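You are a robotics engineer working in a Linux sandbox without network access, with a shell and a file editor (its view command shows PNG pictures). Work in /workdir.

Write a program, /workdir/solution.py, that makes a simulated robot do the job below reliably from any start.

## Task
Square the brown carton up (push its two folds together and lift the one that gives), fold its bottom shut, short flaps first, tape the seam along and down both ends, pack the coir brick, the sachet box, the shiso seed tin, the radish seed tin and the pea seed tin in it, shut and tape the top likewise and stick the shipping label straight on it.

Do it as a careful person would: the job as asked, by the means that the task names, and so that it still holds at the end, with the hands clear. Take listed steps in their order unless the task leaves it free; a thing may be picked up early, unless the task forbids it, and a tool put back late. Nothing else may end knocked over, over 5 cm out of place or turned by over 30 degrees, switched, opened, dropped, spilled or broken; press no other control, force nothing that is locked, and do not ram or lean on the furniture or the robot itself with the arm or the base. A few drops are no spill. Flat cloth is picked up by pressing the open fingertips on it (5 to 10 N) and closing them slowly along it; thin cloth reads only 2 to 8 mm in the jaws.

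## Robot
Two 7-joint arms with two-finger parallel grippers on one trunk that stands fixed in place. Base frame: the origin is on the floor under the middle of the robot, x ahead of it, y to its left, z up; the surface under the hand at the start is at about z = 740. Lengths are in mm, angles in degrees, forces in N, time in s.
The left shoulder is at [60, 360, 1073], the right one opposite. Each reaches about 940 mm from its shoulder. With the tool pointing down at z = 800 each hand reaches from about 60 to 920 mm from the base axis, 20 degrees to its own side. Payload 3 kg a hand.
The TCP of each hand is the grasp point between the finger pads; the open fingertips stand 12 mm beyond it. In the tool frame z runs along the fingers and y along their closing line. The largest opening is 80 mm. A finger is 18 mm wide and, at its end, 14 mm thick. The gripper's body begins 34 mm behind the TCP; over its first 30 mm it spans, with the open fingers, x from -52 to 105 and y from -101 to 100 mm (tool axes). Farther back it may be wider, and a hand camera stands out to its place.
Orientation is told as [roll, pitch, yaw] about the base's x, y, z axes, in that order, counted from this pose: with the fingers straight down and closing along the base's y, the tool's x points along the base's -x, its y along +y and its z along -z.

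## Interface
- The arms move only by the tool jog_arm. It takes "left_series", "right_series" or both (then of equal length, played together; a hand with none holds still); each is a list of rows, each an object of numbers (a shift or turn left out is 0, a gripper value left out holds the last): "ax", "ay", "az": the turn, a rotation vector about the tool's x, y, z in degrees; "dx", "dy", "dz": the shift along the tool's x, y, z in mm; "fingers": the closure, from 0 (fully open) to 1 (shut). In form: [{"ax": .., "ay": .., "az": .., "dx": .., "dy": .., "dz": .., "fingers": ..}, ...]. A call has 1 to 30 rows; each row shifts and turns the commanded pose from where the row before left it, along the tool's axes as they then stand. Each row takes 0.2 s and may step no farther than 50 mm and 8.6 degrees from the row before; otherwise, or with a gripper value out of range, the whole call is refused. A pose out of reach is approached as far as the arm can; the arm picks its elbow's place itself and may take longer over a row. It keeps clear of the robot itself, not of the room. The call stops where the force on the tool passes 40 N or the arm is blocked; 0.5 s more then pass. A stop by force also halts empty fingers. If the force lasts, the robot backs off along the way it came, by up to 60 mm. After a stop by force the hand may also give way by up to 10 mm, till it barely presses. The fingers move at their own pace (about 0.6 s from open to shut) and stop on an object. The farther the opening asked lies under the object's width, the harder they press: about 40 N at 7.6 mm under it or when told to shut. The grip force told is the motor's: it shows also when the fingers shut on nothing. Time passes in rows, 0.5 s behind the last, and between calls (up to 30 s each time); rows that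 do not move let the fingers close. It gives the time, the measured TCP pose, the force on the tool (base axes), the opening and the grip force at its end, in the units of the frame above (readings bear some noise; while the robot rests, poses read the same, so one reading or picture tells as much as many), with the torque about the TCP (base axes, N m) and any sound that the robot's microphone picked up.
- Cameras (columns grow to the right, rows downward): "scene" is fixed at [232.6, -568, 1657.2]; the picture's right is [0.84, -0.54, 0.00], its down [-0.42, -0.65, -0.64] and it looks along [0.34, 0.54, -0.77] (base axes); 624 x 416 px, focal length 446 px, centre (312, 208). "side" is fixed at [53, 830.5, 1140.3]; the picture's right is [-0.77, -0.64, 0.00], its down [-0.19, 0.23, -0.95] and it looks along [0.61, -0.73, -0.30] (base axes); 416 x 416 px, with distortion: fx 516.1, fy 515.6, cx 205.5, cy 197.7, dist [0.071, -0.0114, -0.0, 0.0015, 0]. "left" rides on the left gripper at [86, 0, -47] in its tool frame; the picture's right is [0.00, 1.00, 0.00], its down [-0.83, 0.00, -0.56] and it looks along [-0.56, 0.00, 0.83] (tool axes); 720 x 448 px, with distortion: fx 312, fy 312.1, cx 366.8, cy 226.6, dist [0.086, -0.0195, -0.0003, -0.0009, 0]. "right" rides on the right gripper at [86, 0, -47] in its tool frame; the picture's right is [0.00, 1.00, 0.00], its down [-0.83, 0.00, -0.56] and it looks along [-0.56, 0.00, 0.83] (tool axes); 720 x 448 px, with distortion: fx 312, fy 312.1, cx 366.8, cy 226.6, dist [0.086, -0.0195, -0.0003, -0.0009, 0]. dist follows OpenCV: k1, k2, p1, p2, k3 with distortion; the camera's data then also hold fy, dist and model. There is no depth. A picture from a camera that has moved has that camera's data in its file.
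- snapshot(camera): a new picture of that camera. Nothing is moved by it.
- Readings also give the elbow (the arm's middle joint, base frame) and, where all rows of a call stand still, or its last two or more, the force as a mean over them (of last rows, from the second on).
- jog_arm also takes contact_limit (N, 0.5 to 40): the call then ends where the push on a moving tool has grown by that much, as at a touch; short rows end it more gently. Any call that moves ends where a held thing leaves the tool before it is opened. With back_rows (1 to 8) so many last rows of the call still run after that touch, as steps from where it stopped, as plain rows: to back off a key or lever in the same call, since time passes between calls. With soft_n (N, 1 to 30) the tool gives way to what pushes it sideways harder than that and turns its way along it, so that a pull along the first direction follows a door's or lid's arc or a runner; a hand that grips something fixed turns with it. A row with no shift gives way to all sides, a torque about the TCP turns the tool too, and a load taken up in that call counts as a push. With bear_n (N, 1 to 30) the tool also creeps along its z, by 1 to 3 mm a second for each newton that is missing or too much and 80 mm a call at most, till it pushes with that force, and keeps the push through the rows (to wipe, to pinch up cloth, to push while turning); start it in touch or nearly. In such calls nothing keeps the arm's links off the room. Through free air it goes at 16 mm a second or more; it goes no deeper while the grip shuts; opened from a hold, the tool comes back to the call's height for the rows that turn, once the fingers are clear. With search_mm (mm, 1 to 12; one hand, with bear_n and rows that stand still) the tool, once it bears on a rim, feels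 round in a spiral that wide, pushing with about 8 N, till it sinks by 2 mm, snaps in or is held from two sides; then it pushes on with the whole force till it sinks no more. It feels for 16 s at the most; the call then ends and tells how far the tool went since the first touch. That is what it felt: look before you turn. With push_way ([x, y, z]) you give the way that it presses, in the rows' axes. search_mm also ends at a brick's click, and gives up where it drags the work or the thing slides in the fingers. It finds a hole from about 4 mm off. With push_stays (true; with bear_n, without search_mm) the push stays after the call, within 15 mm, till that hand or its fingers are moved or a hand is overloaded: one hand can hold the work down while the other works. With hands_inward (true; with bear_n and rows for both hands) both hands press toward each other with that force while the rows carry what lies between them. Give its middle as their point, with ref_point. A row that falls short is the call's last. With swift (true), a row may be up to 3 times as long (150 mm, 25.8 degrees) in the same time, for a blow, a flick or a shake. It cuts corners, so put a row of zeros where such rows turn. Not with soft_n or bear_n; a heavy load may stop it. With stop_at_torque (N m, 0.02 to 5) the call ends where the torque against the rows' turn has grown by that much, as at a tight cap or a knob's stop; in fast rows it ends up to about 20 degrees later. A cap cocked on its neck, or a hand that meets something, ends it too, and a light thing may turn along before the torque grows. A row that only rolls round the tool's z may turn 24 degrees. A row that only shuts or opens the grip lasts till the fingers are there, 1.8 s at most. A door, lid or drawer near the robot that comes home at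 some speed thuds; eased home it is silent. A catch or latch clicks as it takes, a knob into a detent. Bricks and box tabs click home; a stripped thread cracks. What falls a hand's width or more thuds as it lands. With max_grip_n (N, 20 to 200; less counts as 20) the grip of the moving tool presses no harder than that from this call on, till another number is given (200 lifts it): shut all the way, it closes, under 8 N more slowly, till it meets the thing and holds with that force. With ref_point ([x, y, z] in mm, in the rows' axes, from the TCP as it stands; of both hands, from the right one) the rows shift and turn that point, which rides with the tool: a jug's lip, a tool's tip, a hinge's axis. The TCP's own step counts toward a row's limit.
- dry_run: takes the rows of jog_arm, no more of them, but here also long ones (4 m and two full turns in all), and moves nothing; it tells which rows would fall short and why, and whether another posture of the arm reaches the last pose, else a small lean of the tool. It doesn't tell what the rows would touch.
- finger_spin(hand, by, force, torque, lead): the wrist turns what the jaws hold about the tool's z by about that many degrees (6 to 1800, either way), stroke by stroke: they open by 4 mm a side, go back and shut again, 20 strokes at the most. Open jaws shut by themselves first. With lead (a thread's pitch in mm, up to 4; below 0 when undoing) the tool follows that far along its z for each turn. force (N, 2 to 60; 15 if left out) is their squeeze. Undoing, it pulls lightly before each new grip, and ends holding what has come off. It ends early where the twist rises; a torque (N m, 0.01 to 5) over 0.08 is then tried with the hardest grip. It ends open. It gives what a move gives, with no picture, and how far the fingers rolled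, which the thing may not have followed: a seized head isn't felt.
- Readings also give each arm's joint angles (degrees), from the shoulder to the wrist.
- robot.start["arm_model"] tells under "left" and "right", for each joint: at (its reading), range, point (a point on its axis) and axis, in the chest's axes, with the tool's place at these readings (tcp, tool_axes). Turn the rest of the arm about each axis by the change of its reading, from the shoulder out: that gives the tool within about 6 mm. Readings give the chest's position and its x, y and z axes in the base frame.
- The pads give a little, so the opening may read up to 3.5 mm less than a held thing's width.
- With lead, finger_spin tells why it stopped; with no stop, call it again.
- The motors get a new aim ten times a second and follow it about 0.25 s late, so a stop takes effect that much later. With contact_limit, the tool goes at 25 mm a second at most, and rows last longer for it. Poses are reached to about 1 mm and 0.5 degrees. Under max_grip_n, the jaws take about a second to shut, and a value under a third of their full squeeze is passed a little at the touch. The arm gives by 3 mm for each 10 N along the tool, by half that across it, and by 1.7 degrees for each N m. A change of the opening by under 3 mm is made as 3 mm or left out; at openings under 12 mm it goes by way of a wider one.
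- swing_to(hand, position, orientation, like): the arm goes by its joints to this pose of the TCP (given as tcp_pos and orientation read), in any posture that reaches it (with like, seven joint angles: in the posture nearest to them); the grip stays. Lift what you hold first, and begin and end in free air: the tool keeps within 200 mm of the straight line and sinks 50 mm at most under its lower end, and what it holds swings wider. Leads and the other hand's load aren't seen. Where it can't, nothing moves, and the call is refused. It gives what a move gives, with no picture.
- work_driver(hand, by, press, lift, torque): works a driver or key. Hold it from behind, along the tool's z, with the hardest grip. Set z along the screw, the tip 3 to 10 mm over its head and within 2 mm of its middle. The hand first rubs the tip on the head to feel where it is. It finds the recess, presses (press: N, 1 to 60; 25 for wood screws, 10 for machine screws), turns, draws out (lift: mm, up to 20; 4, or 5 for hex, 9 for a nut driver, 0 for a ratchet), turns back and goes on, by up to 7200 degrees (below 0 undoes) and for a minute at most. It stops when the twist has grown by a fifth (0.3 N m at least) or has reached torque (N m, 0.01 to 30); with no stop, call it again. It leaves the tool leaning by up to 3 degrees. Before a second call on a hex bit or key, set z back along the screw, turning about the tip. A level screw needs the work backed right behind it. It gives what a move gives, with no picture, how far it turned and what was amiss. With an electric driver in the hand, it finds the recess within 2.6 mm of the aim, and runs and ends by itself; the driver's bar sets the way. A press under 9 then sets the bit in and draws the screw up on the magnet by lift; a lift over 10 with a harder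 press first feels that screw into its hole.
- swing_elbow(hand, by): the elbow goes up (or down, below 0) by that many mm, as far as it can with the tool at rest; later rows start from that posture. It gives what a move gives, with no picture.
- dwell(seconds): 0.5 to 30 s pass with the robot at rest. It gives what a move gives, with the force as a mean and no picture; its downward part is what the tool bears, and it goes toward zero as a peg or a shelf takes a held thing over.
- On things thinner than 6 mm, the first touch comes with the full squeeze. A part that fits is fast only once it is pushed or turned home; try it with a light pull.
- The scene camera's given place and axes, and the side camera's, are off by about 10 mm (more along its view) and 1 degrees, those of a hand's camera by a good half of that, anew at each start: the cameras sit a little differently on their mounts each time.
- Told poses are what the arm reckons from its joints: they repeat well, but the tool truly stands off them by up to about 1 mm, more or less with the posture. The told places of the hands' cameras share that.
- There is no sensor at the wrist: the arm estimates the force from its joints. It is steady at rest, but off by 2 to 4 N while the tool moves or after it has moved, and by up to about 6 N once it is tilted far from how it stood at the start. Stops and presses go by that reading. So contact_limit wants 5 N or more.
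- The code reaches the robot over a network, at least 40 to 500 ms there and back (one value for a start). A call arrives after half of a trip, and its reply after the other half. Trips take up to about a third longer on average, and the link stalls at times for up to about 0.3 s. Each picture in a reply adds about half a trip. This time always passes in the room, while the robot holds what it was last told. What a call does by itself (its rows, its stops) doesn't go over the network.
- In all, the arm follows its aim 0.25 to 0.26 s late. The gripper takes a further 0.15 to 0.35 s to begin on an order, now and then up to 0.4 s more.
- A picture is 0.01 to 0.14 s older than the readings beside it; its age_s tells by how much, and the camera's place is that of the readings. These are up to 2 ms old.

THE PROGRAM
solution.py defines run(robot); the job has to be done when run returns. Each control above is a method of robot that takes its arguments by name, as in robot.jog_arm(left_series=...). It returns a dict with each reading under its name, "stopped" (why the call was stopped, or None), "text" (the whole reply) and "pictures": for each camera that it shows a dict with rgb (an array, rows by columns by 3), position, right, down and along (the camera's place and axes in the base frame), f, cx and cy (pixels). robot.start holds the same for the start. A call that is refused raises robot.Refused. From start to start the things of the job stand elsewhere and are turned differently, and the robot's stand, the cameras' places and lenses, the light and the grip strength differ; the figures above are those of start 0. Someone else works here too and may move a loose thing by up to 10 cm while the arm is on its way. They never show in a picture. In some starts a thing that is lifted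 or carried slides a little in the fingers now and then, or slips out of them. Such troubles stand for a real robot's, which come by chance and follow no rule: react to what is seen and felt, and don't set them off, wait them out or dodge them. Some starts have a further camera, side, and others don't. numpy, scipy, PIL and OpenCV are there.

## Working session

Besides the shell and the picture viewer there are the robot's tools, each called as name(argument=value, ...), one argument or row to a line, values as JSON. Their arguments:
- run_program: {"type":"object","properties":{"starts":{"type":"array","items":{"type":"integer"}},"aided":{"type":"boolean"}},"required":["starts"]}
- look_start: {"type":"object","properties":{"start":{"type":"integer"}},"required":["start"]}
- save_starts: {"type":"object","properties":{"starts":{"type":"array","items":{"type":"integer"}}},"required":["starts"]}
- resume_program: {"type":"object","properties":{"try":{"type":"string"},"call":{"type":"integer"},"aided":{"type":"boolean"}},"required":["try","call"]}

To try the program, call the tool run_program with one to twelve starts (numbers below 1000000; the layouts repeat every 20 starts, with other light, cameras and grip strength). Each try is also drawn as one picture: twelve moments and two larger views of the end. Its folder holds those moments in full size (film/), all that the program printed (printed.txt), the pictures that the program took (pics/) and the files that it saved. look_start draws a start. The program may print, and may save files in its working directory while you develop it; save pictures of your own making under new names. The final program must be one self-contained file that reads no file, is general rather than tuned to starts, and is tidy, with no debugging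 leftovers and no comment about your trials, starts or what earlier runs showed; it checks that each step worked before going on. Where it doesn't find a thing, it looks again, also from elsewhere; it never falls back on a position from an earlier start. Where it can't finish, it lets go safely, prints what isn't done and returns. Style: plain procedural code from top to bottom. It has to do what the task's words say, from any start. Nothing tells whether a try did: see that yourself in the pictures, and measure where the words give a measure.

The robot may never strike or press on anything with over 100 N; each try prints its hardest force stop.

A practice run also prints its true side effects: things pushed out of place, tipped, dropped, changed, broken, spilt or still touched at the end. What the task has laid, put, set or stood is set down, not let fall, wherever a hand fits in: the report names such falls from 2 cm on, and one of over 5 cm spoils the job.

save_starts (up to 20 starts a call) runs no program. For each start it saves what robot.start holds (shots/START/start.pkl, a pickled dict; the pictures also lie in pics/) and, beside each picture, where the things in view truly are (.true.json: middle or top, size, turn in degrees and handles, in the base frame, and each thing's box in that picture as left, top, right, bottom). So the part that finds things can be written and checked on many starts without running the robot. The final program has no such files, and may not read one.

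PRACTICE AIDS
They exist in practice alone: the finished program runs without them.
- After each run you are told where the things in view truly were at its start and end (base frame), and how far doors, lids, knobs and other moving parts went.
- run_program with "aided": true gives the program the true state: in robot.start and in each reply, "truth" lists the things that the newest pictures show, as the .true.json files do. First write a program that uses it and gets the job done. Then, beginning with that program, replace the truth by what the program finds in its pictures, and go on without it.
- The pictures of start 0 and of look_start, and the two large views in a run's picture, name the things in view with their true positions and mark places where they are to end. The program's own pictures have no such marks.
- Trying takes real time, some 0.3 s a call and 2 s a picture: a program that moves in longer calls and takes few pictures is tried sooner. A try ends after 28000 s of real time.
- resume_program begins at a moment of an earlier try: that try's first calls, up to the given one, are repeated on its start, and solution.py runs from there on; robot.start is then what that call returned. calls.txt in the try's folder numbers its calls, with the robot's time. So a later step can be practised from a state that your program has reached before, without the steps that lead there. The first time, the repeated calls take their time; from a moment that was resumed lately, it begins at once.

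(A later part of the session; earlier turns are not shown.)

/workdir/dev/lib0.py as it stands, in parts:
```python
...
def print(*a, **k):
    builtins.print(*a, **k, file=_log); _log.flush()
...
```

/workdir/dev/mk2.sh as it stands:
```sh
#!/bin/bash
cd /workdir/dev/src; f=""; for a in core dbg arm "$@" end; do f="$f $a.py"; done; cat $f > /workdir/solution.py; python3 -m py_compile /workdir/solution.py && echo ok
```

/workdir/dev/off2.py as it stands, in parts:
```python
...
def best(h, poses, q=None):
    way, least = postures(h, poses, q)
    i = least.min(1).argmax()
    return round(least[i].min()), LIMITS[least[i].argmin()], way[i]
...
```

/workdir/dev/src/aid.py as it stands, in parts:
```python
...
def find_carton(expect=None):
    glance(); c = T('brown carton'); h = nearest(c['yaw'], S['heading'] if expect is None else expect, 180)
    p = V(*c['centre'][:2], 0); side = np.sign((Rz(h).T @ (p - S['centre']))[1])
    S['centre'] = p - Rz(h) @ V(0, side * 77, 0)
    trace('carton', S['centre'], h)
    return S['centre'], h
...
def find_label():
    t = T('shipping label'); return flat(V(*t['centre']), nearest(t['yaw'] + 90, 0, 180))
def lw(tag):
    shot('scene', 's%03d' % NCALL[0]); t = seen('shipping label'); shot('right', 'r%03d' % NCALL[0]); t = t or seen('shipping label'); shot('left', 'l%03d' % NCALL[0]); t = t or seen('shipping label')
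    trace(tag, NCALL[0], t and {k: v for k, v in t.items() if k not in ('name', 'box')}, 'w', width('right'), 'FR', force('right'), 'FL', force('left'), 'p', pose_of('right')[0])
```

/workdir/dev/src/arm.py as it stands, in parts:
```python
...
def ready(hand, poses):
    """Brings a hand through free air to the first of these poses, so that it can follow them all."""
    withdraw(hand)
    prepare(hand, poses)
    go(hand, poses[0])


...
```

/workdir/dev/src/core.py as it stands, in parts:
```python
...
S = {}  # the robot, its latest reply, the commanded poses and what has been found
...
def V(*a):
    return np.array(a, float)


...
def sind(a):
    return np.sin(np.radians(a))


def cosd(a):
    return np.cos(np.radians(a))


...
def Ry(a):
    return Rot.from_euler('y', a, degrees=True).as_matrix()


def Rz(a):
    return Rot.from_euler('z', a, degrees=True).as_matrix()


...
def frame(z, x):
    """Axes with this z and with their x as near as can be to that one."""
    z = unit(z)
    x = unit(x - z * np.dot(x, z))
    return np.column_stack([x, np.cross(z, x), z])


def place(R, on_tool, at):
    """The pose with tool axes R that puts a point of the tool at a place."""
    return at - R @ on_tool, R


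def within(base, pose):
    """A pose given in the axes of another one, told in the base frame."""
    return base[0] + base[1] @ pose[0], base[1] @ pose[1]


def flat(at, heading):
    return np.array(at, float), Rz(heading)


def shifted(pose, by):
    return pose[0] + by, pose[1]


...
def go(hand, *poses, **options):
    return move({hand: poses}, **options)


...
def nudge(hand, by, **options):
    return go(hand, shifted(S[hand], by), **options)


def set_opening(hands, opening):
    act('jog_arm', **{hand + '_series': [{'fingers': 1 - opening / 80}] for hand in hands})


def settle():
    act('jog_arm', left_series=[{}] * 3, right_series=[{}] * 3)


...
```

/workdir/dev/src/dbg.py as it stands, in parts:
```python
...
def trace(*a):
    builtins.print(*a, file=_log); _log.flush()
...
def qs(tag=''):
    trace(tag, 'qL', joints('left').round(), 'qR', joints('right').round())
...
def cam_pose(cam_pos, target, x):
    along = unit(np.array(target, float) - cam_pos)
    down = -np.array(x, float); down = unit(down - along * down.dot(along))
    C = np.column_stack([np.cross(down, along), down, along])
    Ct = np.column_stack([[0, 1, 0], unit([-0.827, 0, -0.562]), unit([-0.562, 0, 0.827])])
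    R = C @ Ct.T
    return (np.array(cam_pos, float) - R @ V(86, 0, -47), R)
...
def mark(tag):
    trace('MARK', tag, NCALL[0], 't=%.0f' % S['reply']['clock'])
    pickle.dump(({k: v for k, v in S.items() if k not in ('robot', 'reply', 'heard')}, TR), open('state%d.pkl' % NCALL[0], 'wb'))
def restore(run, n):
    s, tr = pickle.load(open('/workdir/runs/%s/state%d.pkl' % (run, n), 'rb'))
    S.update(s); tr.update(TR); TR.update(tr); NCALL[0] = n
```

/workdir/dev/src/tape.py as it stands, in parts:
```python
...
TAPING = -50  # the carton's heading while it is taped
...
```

View /tmp/m.png

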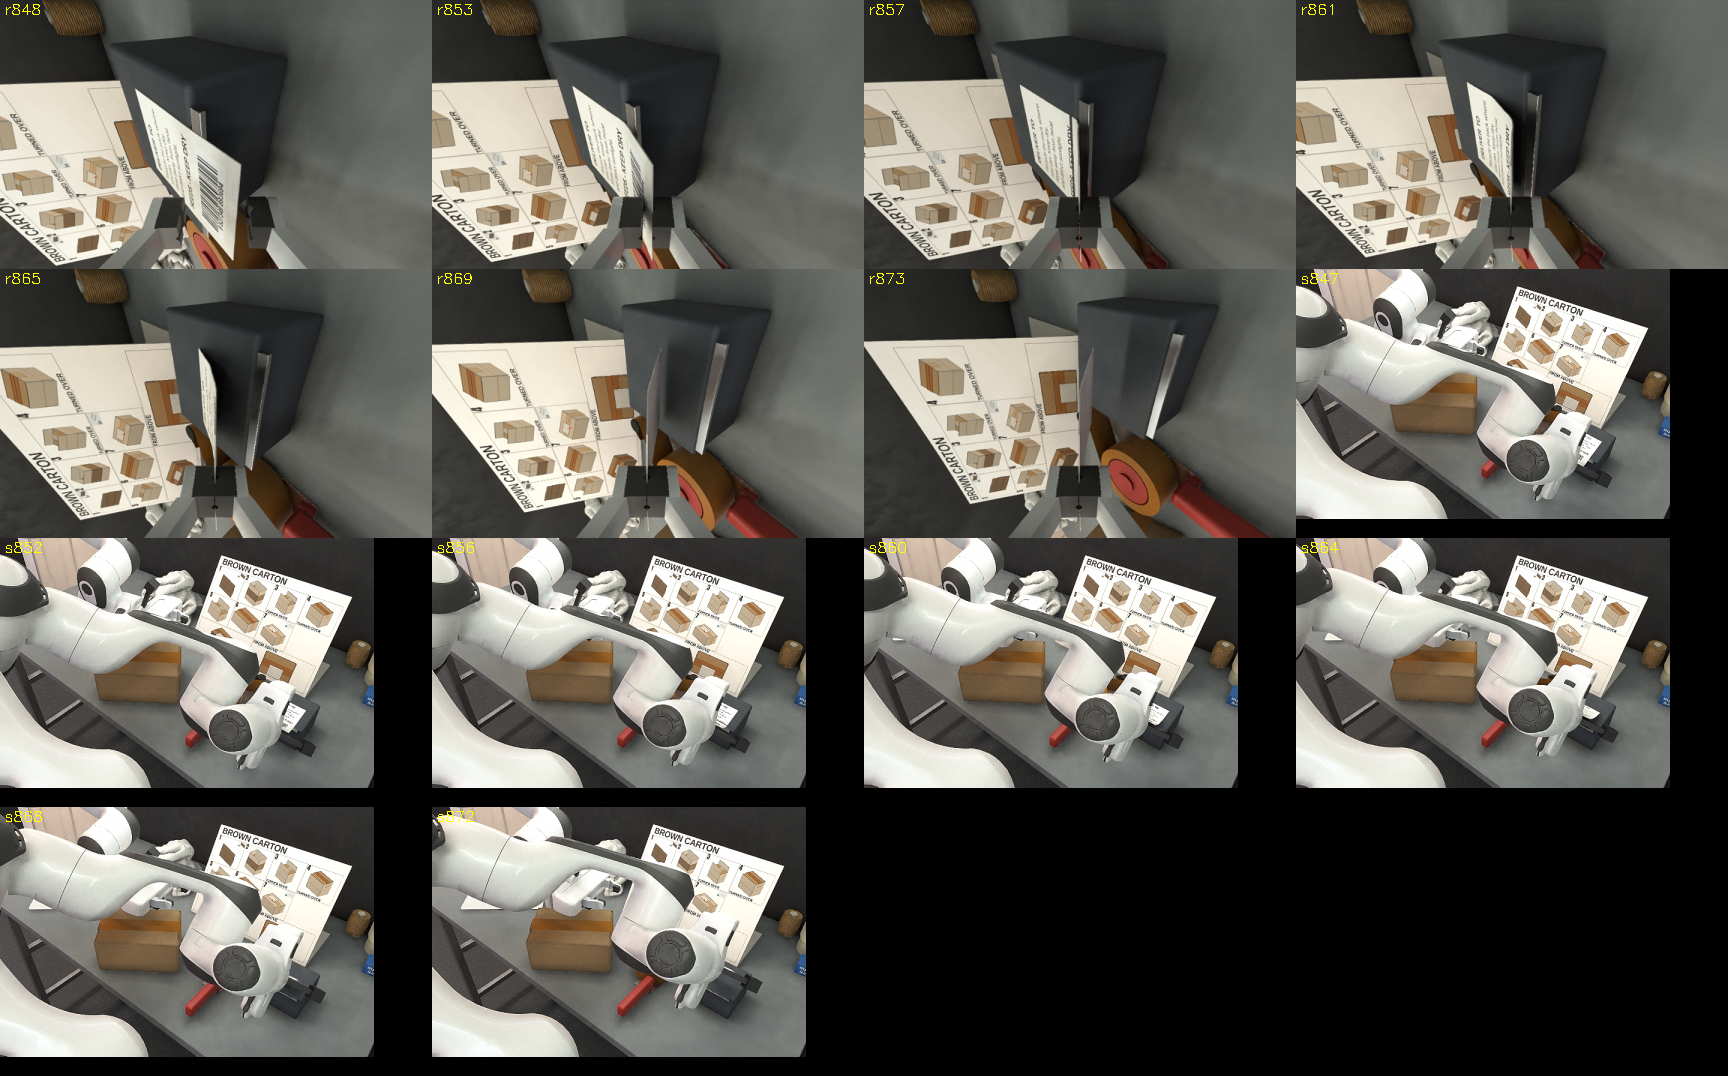

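```bash
cd /workdir/dev; cat off2.py; cat > k19.py <<'E'
exec(open('off2.py').read())
def pinch(label, pitch, cam, back=0, up=0):
    R = frame(V(cosd(pitch), 0, -sind(pitch)), V(0, cam, 0))
    return within(label, place(R, V(0, 0, 12 + back), V(-33, 0, 6 + up)))
for Lx, Ly in ((465,-400),(480,-470),(520,-550),(560,-420),(700,-362),(660,-520)):
    S['shelf']=Lx+45; spot=V(np.clip(560,Lx-70,Lx+15),Ly+455,847); S['centre']=spot
    for pitch in (40,50):
      for cam in (-1,1):
        out=[]
        for yaw in (-11,11):
            lab=flat(V(Lx,Ly,815),yaw)
            out.append(best('right',[pinch(lab,pitch,cam,50,150),pinch(lab,pitch,cam,50),pinch(lab,pitch,cam),pinch(lab,pitch,cam,0,150)]))
        for h in (-50,0,40,90,130):
            lab=flat(spot,h)
            out.append(best('right',[pinch(lab,pitch,cam,0,150),pinch(lab,pitch,cam),pinch(lab,pitch,cam,50,20)]))
        print(Lx,Ly,pitch,cam,out)
E
OMP_NUM_THREADS=1 python3 k19.py
```

```text
# offline harness on the src code
import pickle, sys
for _f in ('core', 'arm', 'carry', 'tape'): exec(open('/workdir/dev/src/%s.py' % _f).read())
np.set_printoptions(precision=0, suppress=True, linewidth=220)
_s = pickle.load(open('/workdir/shots/0/start.pkl', 'rb'))
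S['load'] = dict(left=[], right=[]); S['model'] = _s['arm_model']; S['chest'] = V(0, 0, 1073); S['shelf'] = 690; S['centre'] = V(555, -35, 0)
LIMITS = ['q1', 'q2', 'q3', 'q4', 'q5', 'q6', 'q7', 'ms', 'co', 'tb', 'sh', 'jp']
trace = print
def best(h, poses, q=None):
    way, least = postures(h, poses, q)
    i = least.min(1).argmax()
    return round(least[i].min()), LIMITS[least[i].argmin()], way[i]
def free_best(h, poses, n=500, jump=22):
    """best least leeway with the elbow free"""
    low, high = np.transpose(S['model'][h]['range']); rng = np.random.default_rng(1)
    st = [poses[0]] + [between(a, b, t) for a, b in zip(poses, poses[1:]) for t in fractions(a, b, 50, 8)]
    val = None; hist = []
    for p in st:
        q, miss = solve(h, p, low + (high - low) * rng.uniform(0.05, 0.95, (n, 7)), 25, bounded=True)
        if val is not None:
            keep = np.argsort(-val)[:n]
            q2, m2 = solve(h, p, prev[keep] + rng.normal(0, 4, (len(keep), 7)), 5); q, miss = np.vstack([q, q2]), np.r_[miss, m2]
        q = q[miss < 2]; lw = leeway(h, q); l = lw.min(1)
        ok = l > -10; q, l, lw = q[ok], l[ok], lw[ok]
        if len(q) == 0: return -99, '--', None
        if val is None: val = l; arg = None
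        else:
            c = np.where(abs(q[:, None] - prev[None]).max(2) < jump, val[None], -99); arg = c.argmax(1)
            val = np.minimum(l, c.max(1))
        prev = q; hist.append((q, arg, lw))
    i = val.argmax(); b = val[i]; way = []; lws = []
    for q, arg, lw in hist[::-1]:
        way.append(q[i]); lws.append(lw[i])
        if arg is not None: i = arg[i]
    return round(b), LIMITS[np.min(lws, 0).argmin()], np.array(way[::-1])
465 -400 40 -1 [(-6, 'q4', array([[ -28.,  -60.,   62.,  180.,  110.,   17., -148.],
       [ -39.,  -58.,   77.,  177.,  134.,   22., -164.],
       [ -49.,  -59.,   93.,  175.,  152.,   28., -172.],
       [ -59.,  -61.,  107.,  172.,  167.,   33., -177.],
       [ -67.,  -63.,  111.,  169.,  168.,   36., -179.],
       [ -73.,  -65.,  114.,  165.,  169.,   38., -180.],
       [ -66.,  -61.,  102.,  168.,  158.,   35., -177.],
       [ -58.,  -58.,   88.,  170.,  145.,   30., -173.],
       [ -49.,  -56.,   74.,  171.,  129.,   24., -167.]])), (4, 'q4', array([[ 22., -45., -32., 164., 146.,  -9.,  99.],
       [ 20., -36., -33., 168., 145.,   3.,  98.],
       [ 18., -25., -35., 170., 146.,  16.,  96.],
       [ 20., -11., -38., 170., 147.,  30.,  96.],
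       [ 23.,  -3., -37., 167., 149.,  35.,  98.],
       [ 25.,   4., -36., 164., 151.,  39., 101.],
       [ 25., -10., -37., 165., 149.,  26.,  98.],
       [ 24., -22., -36., 163., 149.,  14.,  98.],
       [ 24., -31., -33., 161., 148.,   2.,  99.]])), (50, 'co', array([[ 20.,  33.,  53.,  99., -65.,  99.,  48.],
       [ 21.,  38.,  50., 100., -67.,  97.,  52.],
       [ 23.,  42.,  48., 101., -70.,  95.,  56.],
       [ 24.,  47.,  45., 100., -73.,  93.,  59.],
       [ 26.,  46.,  47.,  98., -71.,  95.,  58.],
       [ 27.,  45.,  48.,  96., -69.,  98.,  57.]])), (37, 'q4', array([[ 50.,   1.,   4., 135., -78.,  39.,  26.],
       [ 50.,   7.,   3., 134., -85.,  39.,  35.],
       [ 51.,  13.,   3., 133., -92.,  39.,  43.],
       [ 51.,  20.,   3., 131., -98.,  39.,  51.],
       [ 52.,  15.,   4., 134., -94.,  40.,  48.],
       [ 53.,  10.,   5., 137., -90.,  41.,  44.]])), (17, 'q5', array([[ 129.,  -51.,  -85.,  142., -120.,   39.,   -5.],
       [ 134.,  -52.,  -93.,  141., -129.,   40.,    1.],
       [ 139.,  -56., -101.,  141., -138.,   42.,    6.],
       [ 144.,  -60., -108.,  139., -147.,   44.,   10.],
       [ 139.,  -57., -103.,  143., -143.,   43.,   10.],
       [ 133.,  -54.,  -98.,  147., -140.,   42.,    9.]])), (33, 'q4', array([[ -53.,   60.,   85.,  138.,  -44.,   17., -123.],
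       [ -49.,   60.,   77.,  138.,  -47.,   11., -125.],
       [ -44.,   61.,   69.,  137.,  -50.,    6., -126.],
       [ -38.,   63.,   61.,  135.,  -52.,    1., -127.],
       [ -45.,   62.,   66.,  138.,  -51.,    5., -128.],
       [ -52.,   63.,   71.,  141.,  -50.,    9., -129.]])), (27, 'q2', array([[ -40.,   64.,   84.,  112.,  -16.,   59., -173.],
       [ -39.,   66.,   79.,  113.,  -18.,   56., -176.],
       [ -36.,   69.,   74.,  114.,  -20.,   52., -178.],
       [ -34.,   72.,   70.,  113.,  -22.,   50., -180.],
       [ -37.,   71.,   72.,  112.,  -21.,   53., -181.],
       [ -39.,   69.,   75.,  111.,  -20.,   57., -181.]]))]
465 -400 40 1 [(-6, 'q4', array([[  10.,  -53.,  -39.,  180., -110.,   17., -186.],
       [  22.,  -46.,  -50.,  178., -134.,   23., -165.],
       [  37.,  -40.,  -64.,  176., -150.,   31., -149.],
       [  55.,  -31.,  -79.,  174., -162.,   39., -134.],
       [  69.,  -26.,  -89.,  170., -164.,   41., -127.],
       [  84.,  -24., -102.,  166., -166.,   42., -123.],
       [  54.,  -22.,  -70.,  167., -160.,   32., -125.],
       [  37.,  -31.,  -56.,  168., -148.,   25., -141.],
       [  23.,  -37.,  -43.,  169., -133.,   18., -156.]])), (4, 'q4', array([[ 22., -44., -34., 163., 152.,  -9., -89.],
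       [ 22., -37., -38., 167., 150.,   2., -90.],
       [ 24., -27., -42., 169., 149.,  14., -90.],
       [ 29., -13., -47., 170., 147.,  29., -87.],
       [ 33.,  -4., -48., 167., 149.,  35., -83.],
       [ 36.,   4., -46., 164., 151.,  40., -78.],
       [ 35., -12., -49., 164., 151.,  25., -85.],
       [ 32., -24., -45., 162., 154.,  12., -91.],
       [ 28., -32., -40., 160., 156.,   1., -93.]])), (50, 'co', array([[  20.,   33.,   53.,   99.,  -65.,   99., -132.],
       [  21.,   38.,   50.,  100.,  -67.,   97., -128.],
       [  23.,   42.,   48.,  101.,  -70.,   95., -124.],
       [  24.,   47.,   45.,  100.,  -73.,   93., -121.],
       [  26.,   46.,   47.,   98.,  -71.,   95., -122.],
       [  27.,   45.,   48.,   96.,  -69.,   98., -123.]])), (37, 'q4', array([[  56.,    1.,   -2.,  135.,  -78.,   39., -154.],
       [  56.,    7.,   -2.,  134.,  -85.,   38., -145.],
       [  56.,   13.,   -2.,  133.,  -91.,   38., -137.],
       [  56.,   20.,   -3.,  131.,  -97.,   38., -129.],
       [  57.,   15.,   -2.,  134.,  -93.,   39., -132.],
       [  58.,   10.,   -1.,  137.,  -89.,   40., -136.]])), (17, 'q5', array([[ -51.,   49.,   94.,  142., -119.,   37., -184.],
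       [ -46.,   51.,   86.,  141., -129.,   39., -177.],
       [ -40.,   54.,   79.,  140., -138.,   41., -173.],
       [ -36.,   59.,   71.,  139., -147.,   43., -169.],
       [ -41.,   55.,   76.,  143., -143.,   42., -169.],
       [ -47.,   52.,   82.,  147., -140.,   41., -170.]])), (38, 'q4', array([[ 52.,   1., -17., 134.,  78.,  40., -26.],
       [ 52.,   7., -17., 134.,  85.,  41., -35.],
       [ 52.,  14., -17., 133.,  93.,  42., -43.],
       [ 51.,  21., -16., 131.,  99.,  44., -50.],
       [ 50.,  16., -18., 134.,  95.,  44., -47.],
       [ 50.,  11., -19., 136.,  90.,  44., -44.]])), (54, 'sh', array([[-23.,  29.,  57., 112.,  29.,  63., -24.],
       [-21.,  34.,  54., 113.,  27.,  58., -26.],
       [-18.,  39.,  51., 113.,  24.,  54., -28.],
       [-15.,  45.,  48., 113.,  22.,  50., -30.],
       [-17.,  42.,  49., 112.,  23.,  54., -29.],
       [-20.,  39.,  50., 111.,  23.,  58., -29.]]))]
465 -400 50 -1 [(-4, 'q4', array([[  31.,  -70.,  -53.,  178.,  -89.,   45.,  -29.],
       [  34.,  -61.,  -64.,  178., -107.,   39.,  -18.],
       [  42.,  -54.,  -77.,  176., -125.,   38.,   -4.],
       [  55.,  -50.,  -91.,  173., -141.,   41.,    8.],
       [  63.,  -50.,  -98.,  169., -145.,   42.,   11.],
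       [  71.,  -52., -104.,  165., -148.,   44.,   13.],
       [  60.,  -48.,  -89.,  168., -136.,   39.,    8.],
       [  47.,  -47.,  -74.,  170., -122.,   34.,   -1.],
       [  36.,  -50.,  -60.,  171., -104.,   31.,  -13.]])), (6, 'q7', array([[ 31., -39., -35., 156., 146., -20., 103.],
       [ 29., -32., -35., 161., 144.,  -9., 104.],
       [ 26., -22., -35., 163., 144.,   3., 104.],
       [ 25., -11., -36., 164., 146.,  15., 103.],
       [ 27.,  -3., -36., 162., 147.,  20., 105.],
       [ 28.,   4., -35., 159., 148.,  25., 108.],
       [ 29.,  -8., -36., 159., 145.,  13., 107.],
       [ 30., -19., -35., 158., 142.,   2., 109.],
       [ 35., -28., -37., 156., 139., -10., 113.]])), (55, 'jp', array([[ 14.,  30.,  55., 102., -58.,  90.,  46.],
       [ 15.,  34.,  53., 104., -61.,  87.,  50.],
       [ 17.,  39.,  50., 104., -65.,  85.,  53.],
       [ 19.,  44.,  47., 104., -68.,  83.,  57.],
       [ 20.,  42.,  49., 103., -66.,  85.,  55.],
       [ 21.,  40.,  51., 101., -63.,  88.,  54.]])), (39, 'q4', array([[ -23.,    2.,   75.,  133.,  -63.,   36.,   11.],
       [ -19.,   20.,   74.,  132.,  -84.,   49.,   24.],
       [ -10.,   27.,   65.,  132.,  -93.,   51.,   31.],
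       [  -5.,   34.,   59.,  130., -100.,   54.,   36.],
       [  -8.,   29.,   63.,  133.,  -95.,   53.,   35.],
       [ -12.,   23.,   69.,  135.,  -89.,   51.,   32.]])), (32, 'q7', array([[ -38.,  -33.,   90.,  139.,   90.,   18., -150.],
       [ -49.,  -33.,  103.,  136.,  105.,   15., -163.],
       [ -56.,  -40.,  110.,  134.,  119.,   19., -172.],
       [ -60.,  -48.,  115.,  133.,  129.,   24., -177.],
       [ -55.,  -42.,  111.,  136.,  126.,   21., -177.],
       [ -49.,  -36.,  105.,  140.,  121.,   17., -176.]])), (36, 'q4', array([[ -52.,   56.,   88.,  135.,  -47.,   27., -117.],
       [ -48.,   55.,   80.,  136.,  -50.,   21., -117.],
       [ -42.,   56.,   71.,  135.,  -54.,   15., -116.],
       [ -36.,   57.,   62.,  133.,  -58.,    9., -115.],
       [ -43.,   56.,   68.,  136.,  -56.,   13., -118.],
       [ -50.,   56.,   74.,  138.,  -53.,   17., -120.]])), (33, 'q2', array([[ -39.,   58.,   84.,  113.,  -20.,   59., -170.],
       [ -37.,   60.,   79.,  114.,  -23.,   55., -171.],
       [ -35.,   63.,   74.,  115.,  -25.,   51., -173.],
       [ -32.,   66.,   69.,  114.,  -28.,   47., -174.],
       [ -35.,   64.,   72.,  114.,  -26.,   51., -175.],
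       [ -37.,   62.,   74.,  113.,  -24.,   55., -175.]]))]
465 -400 50 1 [(-4, 'q4', array([[-149.,   70.,  127.,  178.,  -89.,   45., -209.],
       [-146.,   61.,  116.,  178., -107.,   39., -198.],
       [-138.,   54.,  104.,  176., -125.,   38., -184.],
       [-125.,   50.,   89.,  173., -141.,   41., -172.],
       [-117.,   50.,   82.,  169., -145.,   42., -169.],
       [-109.,   51.,   76.,  165., -148.,   44., -167.],
       [-120.,   48.,   91.,  168., -136.,   38., -172.],
       [-133.,   47.,  106.,  170., -122.,   33., -181.],
       [-144.,   50.,  121.,  171., -104.,   31., -193.]])), (10, 'q4', array([[ 33., -40., -35., 157., 143., -21., -74.],
       [ 29., -32., -35., 161., 141.,  -9., -72.],
       [ 24., -22., -32., 164., 142.,   3., -73.],
       [ 21., -10., -31., 164., 145.,  16., -76.],
       [ 23.,  -3., -31., 162., 147.,  21., -75.],
       [ 24.,   4., -31., 159., 148.,  25., -73.],
       [ 24.,  -8., -31., 160., 145.,  14., -71.],
       [ 27., -18., -31., 159., 139.,   2., -66.],
       [ 35., -29., -35., 157., 133., -10., -60.]])), (55, 'jp', array([[  15.,   29.,   53.,  102.,  -57.,   89., -135.],
       [  17.,   33.,   50.,  104.,  -60.,   86., -131.],
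       [  19.,   38.,   48.,  104.,  -63.,   84., -127.],
       [  21.,   43.,   45.,  104.,  -67.,   81., -124.],
       [  21.,   41.,   47.,  103.,  -64.,   84., -125.],
       [  22.,   39.,   48.,  101.,  -62.,   87., -126.]])), (39, 'q4', array([[ -34.,   23.,   91.,  132.,  -80.,   54., -162.],
       [ -21.,   24.,   77.,  132.,  -86.,   52., -156.],
       [ -12.,   29.,   67.,  132.,  -94.,   53., -149.],
       [  -6.,   36.,   60.,  130., -101.,   55., -144.],
       [  -9.,   31.,   65.,  133.,  -96.,   54., -146.],
       [ -14.,   25.,   71.,  135.,  -90.,   52., -148.]])), (34, 'q5', array([[-38., -30.,  90., 139.,  89.,  16.,  30.],
       [-51., -30., 105., 136., 105.,  13.,  15.],
       [-57., -38., 111., 134., 120.,  18.,   6.],
       [-61., -47., 116., 132., 130.,  23.,   1.],
       [-56., -40., 112., 136., 126.,  20.,   2.],
       [-50., -34., 106., 139., 122.,  15.,   2.]])), (39, 'q4', array([[-58., -26.,  88., 131.,  82.,  58., -19.],
       [-68., -27., 101., 132.,  87.,  55., -25.],
       [-77., -32., 110., 132.,  95.,  56., -31.],
       [-83., -38., 118., 130., 102.,  58., -36.],
       [-80., -33., 113., 133.,  97.,  57., -35.],
       [-76., -28., 107., 135.,  91.,  56., -33.]])), (54, 'sh', array([[-29.,  31.,  67., 113.,  13.,  58., -12.],
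       [-26.,  36.,  63., 115.,  11.,  53., -14.],
       [-22.,  40.,  58., 116.,   8.,  48., -15.],
       [-19.,  45.,  54., 115.,   6.,  43., -16.],
       [-22.,  43.,  56., 115.,   7.,  47., -16.],
       [-25.,  40.,  58., 114.,   8.,  51., -17.]]))]
480 -470 40 -1 [(-2, 'q4', array([[ 131.,   57., -124.,  176.,  114.,   29., -171.],
       [ 123.,   52., -113.,  174.,  133.,   32., -185.],
       [ 111.,   48., -100.,  173.,  148.,   37., -197.],
       [  98.,   45.,  -85.,  171.,  161.,   43., -206.],
       [  89.,   46.,  -78.,  167.,  163.,   44., -208.],
       [  82.,   47.,  -73.,  163.,  164.,   46., -209.],
       [  93.,   43.,  -88.,  165.,  155.,   39., -207.],
       [ 107.,   42., -104.,  166.,  144.,   32., -201.],
       [ 119.,   43., -118.,  166.,  130.,   26., -191.]])), (13, 'q5', array([[  20.,  -34.,  -72.,  159., -127.,  -16.,  -26.],
       [  34.,  -46.,  -91.,  161., -130.,   -3.,  -36.],
       [  41.,  -57., -105.,  160., -139.,    6.,  -38.],
       [  45.,  -65., -115.,  157., -148.,   11.,  -40.],
       [  50.,  -70., -118.,  155., -149.,   15.,  -39.],
       [  54.,  -74., -119.,  152., -151.,   17.,  -39.],
       [  51.,  -66., -111.,  155., -142.,   15.,  -39.],
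       [  47.,  -58., -101.,  158., -132.,   10.,  -39.],
       [  40.,  -47.,  -89.,  159., -120.,    1.,  -40.]])), (54, 'jp', array([[  2.,  28.,  64., 112., -66.,  94.,  48.],
       [  5.,  33.,  60., 113., -70.,  93.,  53.],
       [  7.,  38.,  56., 113., -74.,  92.,  57.],
       [ 10.,  44.,  52., 112., -77.,  90.,  61.],
       [ 11.,  42.,  54., 111., -75.,  92.,  60.],
       [ 12.,  40.,  56., 110., -72.,  95.,  59.]])), (30, 'q4', array([[ 119.,  -19.,  -69.,  143.,  -93.,   49.,   27.],
       [ 130.,    4.,  -85.,  142.,  -91.,   29.,   38.],
       [ 116.,   24.,  -73.,  139.,  -94.,   14.,   52.],
       [ 108.,   34.,  -64.,  135., -104.,   10.,   68.],
       [ 117.,   29.,  -71.,  140.,  -97.,   13.,   59.],
       [ 128.,   21.,  -80.,  144.,  -91.,   18.,   51.]])), (15, 'q5', array([[ -64.,   69.,   96.,  149., -121.,   46.,  -21.],
       [ -61.,   71.,   89.,  149., -131.,   46.,  -16.],
       [ -58.,   73.,   81.,  148., -141.,   46.,  -13.],
       [ -55.,   76.,   73.,  145., -149.,   46.,   -9.],
       [ -60.,   73.,   77.,  150., -146.,   46.,  -10.],
< truncated lines 235-818 >
...48, 'q2', array([[ -24.,   38.,   65.,  114.,  -80.,   23.,  -37.],
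       [ -19.,   41.,   58.,  112.,  -90.,   20.,  -29.],
       [ -14.,   45.,   52.,  110., -100.,   19.,  -21.],
       [ -11.,   51.,   48.,  107., -110.,   19.,  -14.],
       [ -14.,   45.,   50.,  112., -107.,   18.,  -15.],
       [ -17.,   40.,   53.,  116., -102.,   16.,  -16.]])), (45, 'q7', array([[ -20.,   38.,   59.,  106.,    6.,   32., -158.],
       [ -18.,   43.,   56.,  107.,    4.,   27., -160.],
       [ -15.,   47.,   53.,  107.,    3.,   23., -161.],
       [ -13.,   53.,   50.,  106.,    1.,   19., -163.],
       [ -17.,   49.,   52.,  109.,    2.,   21., -163.],
       [ -21.,   46.,   55.,  111.,    3.,   24., -164.]])), (24, 'q7', array([[ -10.,   63.,   66.,   67.,  -15.,   78., -180.],
       [ -11.,   66.,   64.,   70.,  -17.,   74., -181.],
       [ -10.,   69.,   62.,   71.,  -18.,   70., -183.],
       [  -9.,   73.,   60.,   70.,  -19.,   67., -185.],
       [ -10.,   71.,   61.,   69.,  -19.,   70., -185.],
       [ -11.,   70.,   62.,   67.,  -18.,   74., -185.]]))]
700 -362 50 1 [(38, 'q5', array([[ -86.,  -42.,   92.,  136.,   86.,   22.,   45.],
       [ -93.,  -42.,  103.,  134.,   98.,   17.,   34.],
       [-100.,  -46.,  110.,  131.,  112.,   18.,   25.],
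       [-104.,  -53.,  115.,  129.,  123.,   21.,   19.],
       [-107.,  -57.,  118.,  125.,  125.,   22.,   19.],
       [-110.,  -60.,  120.,  122.,  126.,   23.,   19.],
       [-108.,  -53.,  116.,  124.,  117.,   20.,   23.],
       [-105.,  -45.,  112.,  127.,  105.,   17.,   29.],
       [-100.,  -39.,  107.,  129.,   91.,   16.,   39.]])), (38, 'q5', array([[ -89.,  -24.,   89.,  135.,   88.,   25.,   10.],
       [-103.,  -24.,  105.,  134.,  100.,   23.,   -1.],
       [-112.,  -31.,  113.,  133.,  112.,   27.,  -10.],
       [-117.,  -39.,  119.,  131.,  122.,   31.,  -15.],
       [-120.,  -43.,  122.,  128.,  124.,   33.,  -15.],
       [-122.,  -47.,  124.,  124.,  126.,   34.,  -14.],
       [-119.,  -40.,  120.,  126.,  118.,   30.,  -10.],
       [-115.,  -33.,  116.,  128.,  107.,   27.,   -4.],
       [-110.,  -25.,  111.,  129.,   95.,   23.,    5.]])), (47, 'q2', array([[  52.,   42.,   -1.,   70.,  -39.,   81., -158.],
       [  51.,   44.,   -1.,   72.,  -40.,   76., -155.],
       [  51.,   48.,   -1.,   73.,  -41.,   73., -152.],
       [  51.,   52.,   -1.,   73.,  -41.,   70., -150.],
       [  52.,   50.,   -1.,   72.,  -41.,   73., -151.],
       [  54.,   49.,   -0.,   70.,  -40.,   76., -152.]])), (35, 'q7', array([[ -12.,   41.,   69.,  107.,  -88.,   59., -174.],
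       [  -9.,   44.,   64.,  107.,  -94.,   58., -170.],
       [  -6.,   48.,   60.,  107.,  -99.,   57., -166.],
       [  -3.,   53.,   56.,  105., -104.,   56., -162.],
       [  -5.,   49.,   59.,  109., -101.,   57., -162.],
       [  -7.,   45.,   62.,  112.,  -97.,   58., -163.]])), (49, 'q2', array([[ 99.,  36., -63., 113.,  81.,  23.,  33.],
       [ 94.,  40., -56., 112.,  91.,  21.,  24.],
       [ 90.,  44., -51., 110., 101.,  20.,  16.],
       [ 87.,  50., -48., 107., 111.,  20.,   9.],
       [ 90.,  44., -49., 112., 107.,  19.,  10.],
       [ 93.,  38., -52., 116., 103.,  18.,  11.]])), (55, 'jp', array([[ 63.,  29., -39., 101.,  69.,  56., -11.],
       [ 62.,  33., -37., 102.,  74.,  54., -16.],
       [ 60.,  37., -34., 101.,  79.,  53., -21.],
       [ 58.,  43., -32., 100.,  83.,  51., -25.],
       [ 58.,  38., -34., 102.,  80.,  53., -24.],
       [ 59.,  34., -36., 105.,  77.,  54., -23.]])), (45, 'q2', array([[ 25.,  44.,   1.,  66.,  38.,  84., -23.],
       [ 25.,  46.,   2.,  68.,  38.,  79., -26.],
       [ 25.,  50.,   2.,  69.,  39.,  76., -29.],
       [ 25.,  54.,   2.,  69.,  39.,  73., -31.],
       [ 24.,  53.,   1.,  67.,  39.,  76., -30.],
       [ 23.,  51.,   1.,  65.,  38.,  79., -29.]]))]
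660 -520 40 -1 [(14, 'q5', array([[  67.,  -72.,  -86.,  144., -121.,   45.,  -26.],
       [  69.,  -74.,  -93.,  144., -130.,   45.,  -22.],
       [  71.,  -77., -100.,  142., -139.,   44.,  -19.],
       [  74.,  -80., -107.,  140., -147.,   44.,  -16.],
       [  77.,  -82., -108.,  136., -149.,   43.,  -16.],
       [  80.,  -84., -110.,  132., -150.,   43.,  -17.],
       [  79.,  -80., -104.,  134., -142.,   43.,  -19.],
       [  77.,  -76.,  -99.,  136., -134.,   44.,  -21.],
       [  75.,  -73.,  -92.,  137., -126.,   44.,  -24.]])), (21, 'q2', array([[  66.,  -53.,  -97.,  138.,  -89.,   10.,  -66.],
       [  72.,  -54., -106.,  135., -107.,    6.,  -52.],
       [  75.,  -63., -111.,  132., -120.,   10.,  -46.],
       [  77.,  -71., -115.,  129., -129.,   13.,  -44.],
       [  80.,  -75., -116.,  126., -131.,   14.,  -44.],
       [  83.,  -78., -117.,  122., -132.,   15.,  -44.],
       [  82.,  -70., -113.,  125., -124.,   13.,  -45.],
       [  81.,  -62., -110.,  128., -114.,   11.,  -48.],
       [  78.,  -53., -106.,  130., -100.,    7.,  -55.]])), (54, 'jp', array([[ -2.,  28.,  56., 109., -71.,  86.,  40.],
       [  0.,  33.,  53., 110., -75.,  85.,  45.],
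       [  3.,  38.,  50., 110., -78.,  84.,  49.],
       [  5.,  43.,  47., 109., -82.,  83.,  53.],
       [  6.,  41.,  49., 109., -79.,  85.,  52.],
       [  6.,  39.,  51., 108., -77.,  87.,  51.]])), (39, 'jp', array([[ 117.,    8.,  -87.,  135.,  -89.,   17.,   24.],
       [ 100.,   21.,  -72.,  132.,  -99.,    8.,   43.],
       [  91.,   28.,  -62.,  128., -115.,    6.,   64.],
       [  82.,   32.,  -50.,  125., -124.,   10.,   76.],
       [  90.,   28.,  -58.,  130., -118.,   10.,   69.],
       [ 100.,   22.,  -66.,  135., -111.,   12.,   60.]])), (21, 'q2', array([[ 114.,  -67.,  -90.,  138., -116.,   34.,  -34.],
       [ 117.,  -70.,  -97.,  137., -126.,   34.,  -29.],
       [ 119.,  -74., -103.,  136., -135.,   34.,  -26.],
       [ 121.,  -78., -108.,  133., -143.,   34.,  -23.],
       [ 117.,  -75., -105.,  138., -140.,   34.,  -24.],
       [ 113.,  -72., -102.,  142., -136.,   33.,  -24.]])), (35, 'q1', array([[ 117.,  -53.,  -96.,  129.,   -8.,   30., -162.],
       [ 121.,  -56., -102.,  129.,  -10.,   26., -165.],
       [ 125.,  -59., -108.,  129.,  -12.,   22., -167.],
       [ 129.,  -63., -114.,  128.,  -14.,   19., -170.],
       [ 124.,  -61., -111.,  129.,  -13.,   22., -170.],
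       [ 119.,  -59., -107.,  130.,  -12.,   25., -170.]])), (20, 'q2', array([[ 137.,  -71.,  -97.,   94.,  -20.,   79., -181.],
       [ 137.,  -73., -100.,   95.,  -23.,   76., -183.],
       [ 138.,  -76., -104.,   95.,  -25.,   73., -185.],
       [ 140.,  -79., -108.,   94.,  -27.,   70., -188.],
       [ 139.,  -78., -106.,   92.,  -26.,   74., -188.],
       [ 139.,  -76., -104.,   89.,  -24.,   78., -188.]]))]
660 -520 40 1 [(14, 'q5', array([[ -98.,  -51.,   85.,  143.,  120.,   39.,    5.],
       [-103.,  -53.,   93.,  143.,  130.,   40.,   -1.],
       [-108.,  -56.,  101.,  142.,  139.,   42.,   -6.],
       [-113.,  -60.,  108.,  140.,  147.,   44.,  -10.],
       [-117.,  -63.,  111.,  136.,  149.,   44.,   -9.],
       [-120.,  -65.,  113.,  132.,  150.,   43.,   -9.],
       [-117.,  -60.,  108.,  134.,  142.,   41.,   -6.],
       [-113.,  -55.,  101.,  135.,  134.,   39.,   -3.],
       [-108.,  -50.,   95.,  136.,  125.,   36.,    1.]])), (35, 'q4', array([[ 17.,  -3., -35., 139.,  95.,  20., -26.],
       [ 17.,   5., -36., 138., 107.,  26., -37.],
       [ 16.,  13., -36., 137., 117.,  32., -45.],
       [ 15.,  21., -35., 135., 124.,  38., -51.],
       [ 15.,  26., -34., 132., 126.,  39., -50.],
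       [ 14.,  30., -33., 128., 128.,  39., -49.],
       [ 16.,  23., -34., 130., 122.,  35., -45.],
       [ 17.,  15., -35., 131., 114.,  29., -39.],
       [ 19.,   8., -36., 132., 104.,  25., -30.]])), (54, 'jp', array([[  -2.,   28.,   56.,  109.,  -71.,   86., -140.],
       [   0.,   33.,   53.,  110.,  -75.,   85., -135.],
       [   3.,   38.,   50.,  110.,  -78.,   84., -131.],
       [   5.,   43.,   47.,  109.,  -82.,   83., -127.],
       [   6.,   41.,   49.,  109.,  -79.,   85., -128.],
       [   6.,   39.,   51.,  108.,  -77.,   87., -129.]])), (39, 'jp', array([[ 117.,    8.,  -87.,  135.,  -89.,   17., -156.],
       [ 100.,   21.,  -72.,  132.,  -99.,    8., -137.],
       [  91.,   28.,  -62.,  128., -115.,    6., -116.],
       [  82.,   32.,  -50.,  125., -124.,   10., -104.],
       [  90.,   28.,  -58.,  130., -118.,   10., -111.],
       [ 100.,   22.,  -66.,  135., -111.,   12., -120.]])), (22, 'q5', array([[-59., -30.,  89., 137., 115.,  29., -10.],
       [-69., -33.,  99., 137., 126.,  32., -18.],
       [-76., -39., 107., 136., 134.,  37., -23.],
       [-82., -46., 114., 135., 142.,  42., -26.],
       [-77., -40., 109., 139., 139.,  40., -27.],
       [-70., -35., 102., 143., 135.,  37., -27.]])), (50, 'q4', array([[ 80.,  24., -72., 122.,  81.,  73., -34.],
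       [ 75.,  30., -66., 123.,  87.,  74., -39.],
       [ 70.,  36., -61., 122.,  93.,  75., -44.],
       [ 66.,  42., -56., 121.,  98.,  76., -48.],
       [ 67.,  38., -59., 123.,  94.,  77., -47.],
       [ 68.,  35., -62., 124.,  90.,  77., -46.]])), (55, 'jp', array([[ 18.,  29.,  -7.,  91.,  45.,  91., -42.],
       [ 18.,  33.,  -6.,  93.,  46.,  87., -45.],
       [ 18.,  37.,  -6.,  93.,  47.,  83., -48.],
       [ 18.,  42.,  -6.,  93.,  47.,  80., -51.],
       [ 16.,  41.,  -6.,  90.,  46.,  84., -50.],
       [ 15.,  40.,  -7.,  88.,  45.,  87., -48.]]))]
660 -520 50 -1 [(33, 'q5', array([[  67.,  -50.,  -86.,  139.,  -96.,   33.,  -32.],
       [  73.,  -50.,  -94.,  139., -107.,   31.,  -24.],
       [  78.,  -53., -102.,  137., -117.,   31.,  -17.],
       [  83.,  -58., -109.,  135., -127.,   32.,  -12.],
       [  87.,  -61., -112.,  132., -129.,   33.,  -12.],
       [  90.,  -64., -114.,  128., -131.,   33.,  -12.],
       [  87.,  -58., -109.,  130., -122.,   32.,  -16.],
       [  83.,  -52., -104.,  132., -113.,   30.,  -20.],
       [  79.,  -47.,  -97.,  133., -102.,   29.,  -27.]])), (36, 'q4', array([[  66.,  -52.,  -91.,  138.,  -72.,   23.,  -77.],
       [  72.,  -50., -101.,  137.,  -80.,   16.,  -72.],
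       [  80.,  -49., -112.,  134.,  -92.,   10.,  -62.],
       [  86.,  -53., -120.,  129., -107.,    8.,  -50.],
       [  89.,  -58., -121.,  126., -111.,   10.,  -49.],
       [  92.,  -62., -122.,  122., -113.,   12.,  -48.],
       [  90.,  -53., -120.,  126., -101.,    9.,  -54.],
       [  86.,  -46., -114.,  130.,  -84.,    8.,  -65.],
       [  79.,  -44., -104.,  133.,  -71.,   13.,  -75.]])), (55, 'jp', array([[-11.,  28.,  63., 109., -66.,  81.,  37.],
       [ -8.,  33.,  59., 111., -70.,  80.,  41.],
       [ -6.,  38.,  56., 111., -74.,  78.,  45.],
       [ -3.,  43.,  52., 110., -79.,  77.,  49.],
       [ -3.,  40.,  54., 110., -75.,  79.,  48.],
       [ -3.,  38.,  57., 110., -72.,  81.,  47.]])), (38, 'q4', array([[  55.,    0.,  -25.,  135.,  -67.,   20.,   -0.],
       [  54.,    7.,  -25.,  134.,  -77.,   16.,   12.],
       [  55.,   15.,  -27.,  131.,  -89.,   13.,   26.],
       [  55.,   23.,  -27.,  127., -102.,   11.,   42.],
       [  57.,   16.,  -28.,  132.,  -96.,   13.,   35.],
       [  59.,   10.,  -28.,  136.,  -90.,   16.,   27.]])), (38, 'q5', array([[ -64.,   36.,   85.,  136.,  -84.,   16.,  -43.],
       [ -53.,   35.,   72.,  133.,  -99.,   11.,  -30.],
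       [ -47.,   41.,   65.,  130., -115.,   14.,  -18.],
       [ -44.,   50.,   62.,  128., -126.,   18.,  -13.],
       [ -48.,   44.,   65.,  132., -122.,   15.,  -13.],
       [ -53.,   37.,   69.,  135., -118.,   11.,  -14.]])), (42, 'q7', array([[ -60.,   41.,   83.,  127.,   -5.,   34., -160.],
       [ -55.,   44.,   76.,  128.,   -6.,   29., -162.],
       [ -49.,   47.,   69.,  128.,   -8.,   24., -164.],
       [ -44.,   51.,   62.,  128.,  -10.,   19., -166.],
       [ -50.,   48.,   67.,  129.,   -9.,   23., -166.],
       [ -55.,   46.,   71.,  130.,   -8.,   26., -167.]])), (24, 'q7', array([[ -43.,   63.,   82.,   96.,  -23.,   76., -180.],
       [ -42.,   66.,   78.,   98.,  -26.,   72., -181.],
       [ -41.,   69.,   74.,   99.,  -28.,   69., -183.],
       [ -39.,   72.,   70.,   99.,  -31.,   65., -185.],
       [ -40.,   70.,   72.,   97.,  -29.,   69., -185.],
       [ -41.,   69.,   74.,   95.,  -27.,   73., -185.]]))]
660 -520 50 1 [(33, 'q5', array([[ -97.,  -34.,   85.,  139.,   93.,   27.,   18.],
       [-107.,  -33.,   97.,  138.,  105.,   24.,    7.],
       [-116.,  -37.,  106.,  136.,  117.,   26.,   -1.],
       [-121.,  -44.,  113.,  135.,  127.,   30.,   -7.],
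       [-125.,  -48.,  116.,  131.,  129.,   32.,   -6.],
       [-128.,  -52.,  119.,  128.,  131.,   33.,   -6.],
       [-125.,  -45.,  115.,  130.,  122.,   29.,   -2.],
       [-120.,  -38.,  110.,  131.,  112.,   25.,    4.],
       [-114.,  -30.,  103.,  132.,   99.,   21.,   12.]])), (37, 'q4', array([[ 72.,  37., -98., 137.,  93.,  51.,  -5.],
       [ 65.,  35., -88., 137., 100.,  48., -12.],
       [ 56.,  37., -77., 136., 107.,  48., -18.],
       [ 49.,  42., -69., 135., 115.,  49., -24.],
       [ 46.,  46., -65., 132., 118.,  50., -24.],
       [ 44.,  49., -62., 128., 121.,  50., -23.],
       [ 48.,  43., -68., 130., 113.,  48., -19.],
       [ 54.,  37., -74., 131., 105.,  45., -14.],
       [ 61.,  32., -82., 132.,  96.,  44.,  -8.]])), (55, 'q2', array([[ -12.,   30.,   65.,  109.,  -67.,   82., -143.],
       [ -10.,   34.,   61.,  111.,  -71.,   81., -138.],
       [  -7.,   39.,   57.,  111.,  -75.,   79., -134.],
       [  -4.,   44.,   53.,  110.,  -79.,   78., -131.],
       [  -4.,   41.,   56.,  110.,  -76.,   80., -132.],
       [  -4.,   39.,   58.,  110.,  -73.,   82., -133.]])), (36, 'q7', array([[ -55.,   25.,   91.,  134.,  -87.,   42., -173.],
       [ -43.,   26.,   78.,  134.,  -95.,   40., -166.],
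       [ -34.,   31.,   68.,  133., -104.,   42., -159.],
       [ -28.,   38.,   61.,  131., -112.,   45., -153.],
       [ -32.,   32.,   66.,  134., -107.,   43., -154.],
       [ -37.,   25.,   72.,  137., -101.,   40., -156.]])), (37, 'q4', array([[-61., -15.,  94., 136.,  84.,  16.,  10.],
       [-83., -17., 117., 134., 100.,  15.,  -5.],
       [-88., -26., 121., 132., 114.,  22., -14.],
       [-92., -35., 124., 131., 124.,  27., -19.],
       [-88., -28., 121., 134., 120.,  24., -19.],
       [-84., -19., 117., 137., 115.,  18., -19.]])), (51, 'q4', array([[ 88.,  29., -79., 121.,  76.,  72., -28.],
       [ 82.,  33., -72., 122.,  81.,  70., -33.],
       [ 77.,  38., -66., 122.,  87.,  70., -37.],
       [ 73.,  43., -60., 121.,  92.,  70., -42.],
       [ 74.,  39., -64., 122.,  88.,  71., -40.],
       [ 76.,  36., -68., 123.,  84.,  71., -39.]])), (55, 'jp', array([[ 21.,  25.,  -7.,  95.,  38.,  83., -39.],
       [ 21.,  28.,  -7.,  97.,  39.,  78., -42.],
       [ 21.,  32.,  -6.,  98.,  41.,  74., -45.],
       [ 21.,  37.,  -6.,  98.,  42.,  71., -48.],
       [ 20.,  36.,  -6.,  96.,  41.,  74., -47.],
       [ 19.,  34.,  -7.,  94.,  40.,  78., -46.]]))]
```

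```bash
cd /workdir/dev; cat > k19.py <<'E'
exec(open('off2.py').read())
from multiprocessing import Pool
def pinch(label, pitch, psi, cam, back=0, up=0):
    R = Ry(pitch) @ Rz(psi) @ frame(V(1, 0, 0), V(0, cam, 0))
    return within(label, place(R, V(0, 0, 12 + back), V(-33, 0, 6 + up)))
def job(a):
    pitch, psi, cam = a; res = []
    for Lx, Ly in ((465,-400),(480,-470),(520,-550),(700,-362),(660,-520)):
        S['shelf']=Lx+45; spot=V(np.clip(560,Lx-70,Lx+15),Ly+455,847); S['centre']=spot
        out=[]
        for yaw in (-11,11):
            lab=flat(V(Lx,Ly,815),yaw)
            out.append(best('right',[pinch(lab,pitch,psi,cam,30,100),pinch(lab,pitch,psi,cam,40),pinch(lab,pitch,psi,cam),pinch(lab,pitch,psi,cam,0,100)])[0])
        for h in (-50,130):
            lab=flat(spot,h)
            out.append(best('right',[pinch(lab,pitch,psi,cam,0,150),pinch(lab,pitch,psi,cam),pinch(lab,pitch,psi,cam,50,20)])[0])
        res.append(out)
    return a, np.min(res, 0)
with Pool(2) as p:
    for r in p.map(job, [(p_, s, c) for p_ in (42, 50) for s in (-40, -25, 25, 40) for c in (-1, 1)]): print(r)
E
OMP_NUM_THREADS=1 python3 k19.py
```

```text
((42, -40, -1), array([  9,   5, -99,  17]))
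((42, -40, 1), array([  9,   5, -99,  35]))
((42, -25, -1), array([ 14,  -4, -99,  18]))
((42, -25, 1), array([ 15,  -4, -99,  43]))
((42, 25, -1), array([  8,   7,  33, -99]))
((42, 25, 1), array([  9,   7,  33, -99]))
((42, 40, -1), array([  9,  12,  26, -99]))
((42, 40, 1), array([ 12,  16,  30, -99]))
((50, -40, -1), array([ 10,  12, -99,  25]))
((50, -40, 1), array([ 10,  12, -99,  34]))
((50, -25, -1), array([ 14,   6, -99,  23]))
((50, -25, 1), array([  8,   6, -99,  41]))
((50, 25, -1), array([ 12,   8,  33, -99]))
((50, 25, 1), array([ 14,   9,  33, -99]))
((50, 40, -1), array([ 11,  14,  27, -99]))
((50, 40, 1), array([ 12,  18,  30, -99]))
```

```bash
cd /workdir/dev/src; cat > label.py <<'E'


# ---------------------------------------------------------------- labelling

def pinch(label, along, up, back=0):
    """The right hand's pose with its fingertips to either side of a label's near end, which slopes up toward the hand."""
    R = Ry(45) @ Rz(35) @ frame(V(1, 0, 0), V(0, 1, 0))
    return within(label, place(R, V(0, 0, 12 + back), V(along, 0, up)))


def stick_label():
    label = find_label()
    box = flat(*find_carton(TAPING))
    patch = within(box, flat(V(0, -36, S['top']), 0))
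    lay = [pinch(patch, 50 - 87 * cosd(slope), 87 * sind(slope)) for slope in (53, 46, 39, 32, 26, 20)]
    take = [pinch(label, -36, 120, 40), pinch(label, -36, 12, 40), pinch(label, -36, 8), pinch(label, -34, 150)]
    ready('right', take); qs()
    go('right', take[1], opening=44); go('right', take[2], mm=8); lw('at')
    set_opening(['right'], 0); settle(); lw('pinched')
    go('right', pinch(label, -34, 70), mm=4); go('right', take[3]); lw('up'); mark('up')
    ready('right', [shifted(lay[0], V(0, 0, 100))] + lay); qs(); lw('over')
    go('right', shifted(lay[0], V(0, 0, 10)), mm=20); lw('near')
    for pose in lay:
        go('right', pose, mm=3); lw('lay')
    mark('laid')
    set_opening(['right'], 14); settle(); lw('open')
    for back in (8, 16, 30, 50):
        go('right', pinch(patch, 50 - 87 * cosd(20), 87 * sind(20), back), mm=3); lw(back)
    nudge('right', V(0, 0, 100)); lw('off'); mark('off'); trace(patch)
E
cat > t9.py <<'E'
def trial():
    restore('082_start16', 833)
    ready('left', [cam_pose(V(640, 200, 990), V(540, 0, 850), V(0, 0, 1))])
    stick_label()
E
../mk2.sh square carry flaps tape pack label aid t9
```

```text
ok
```

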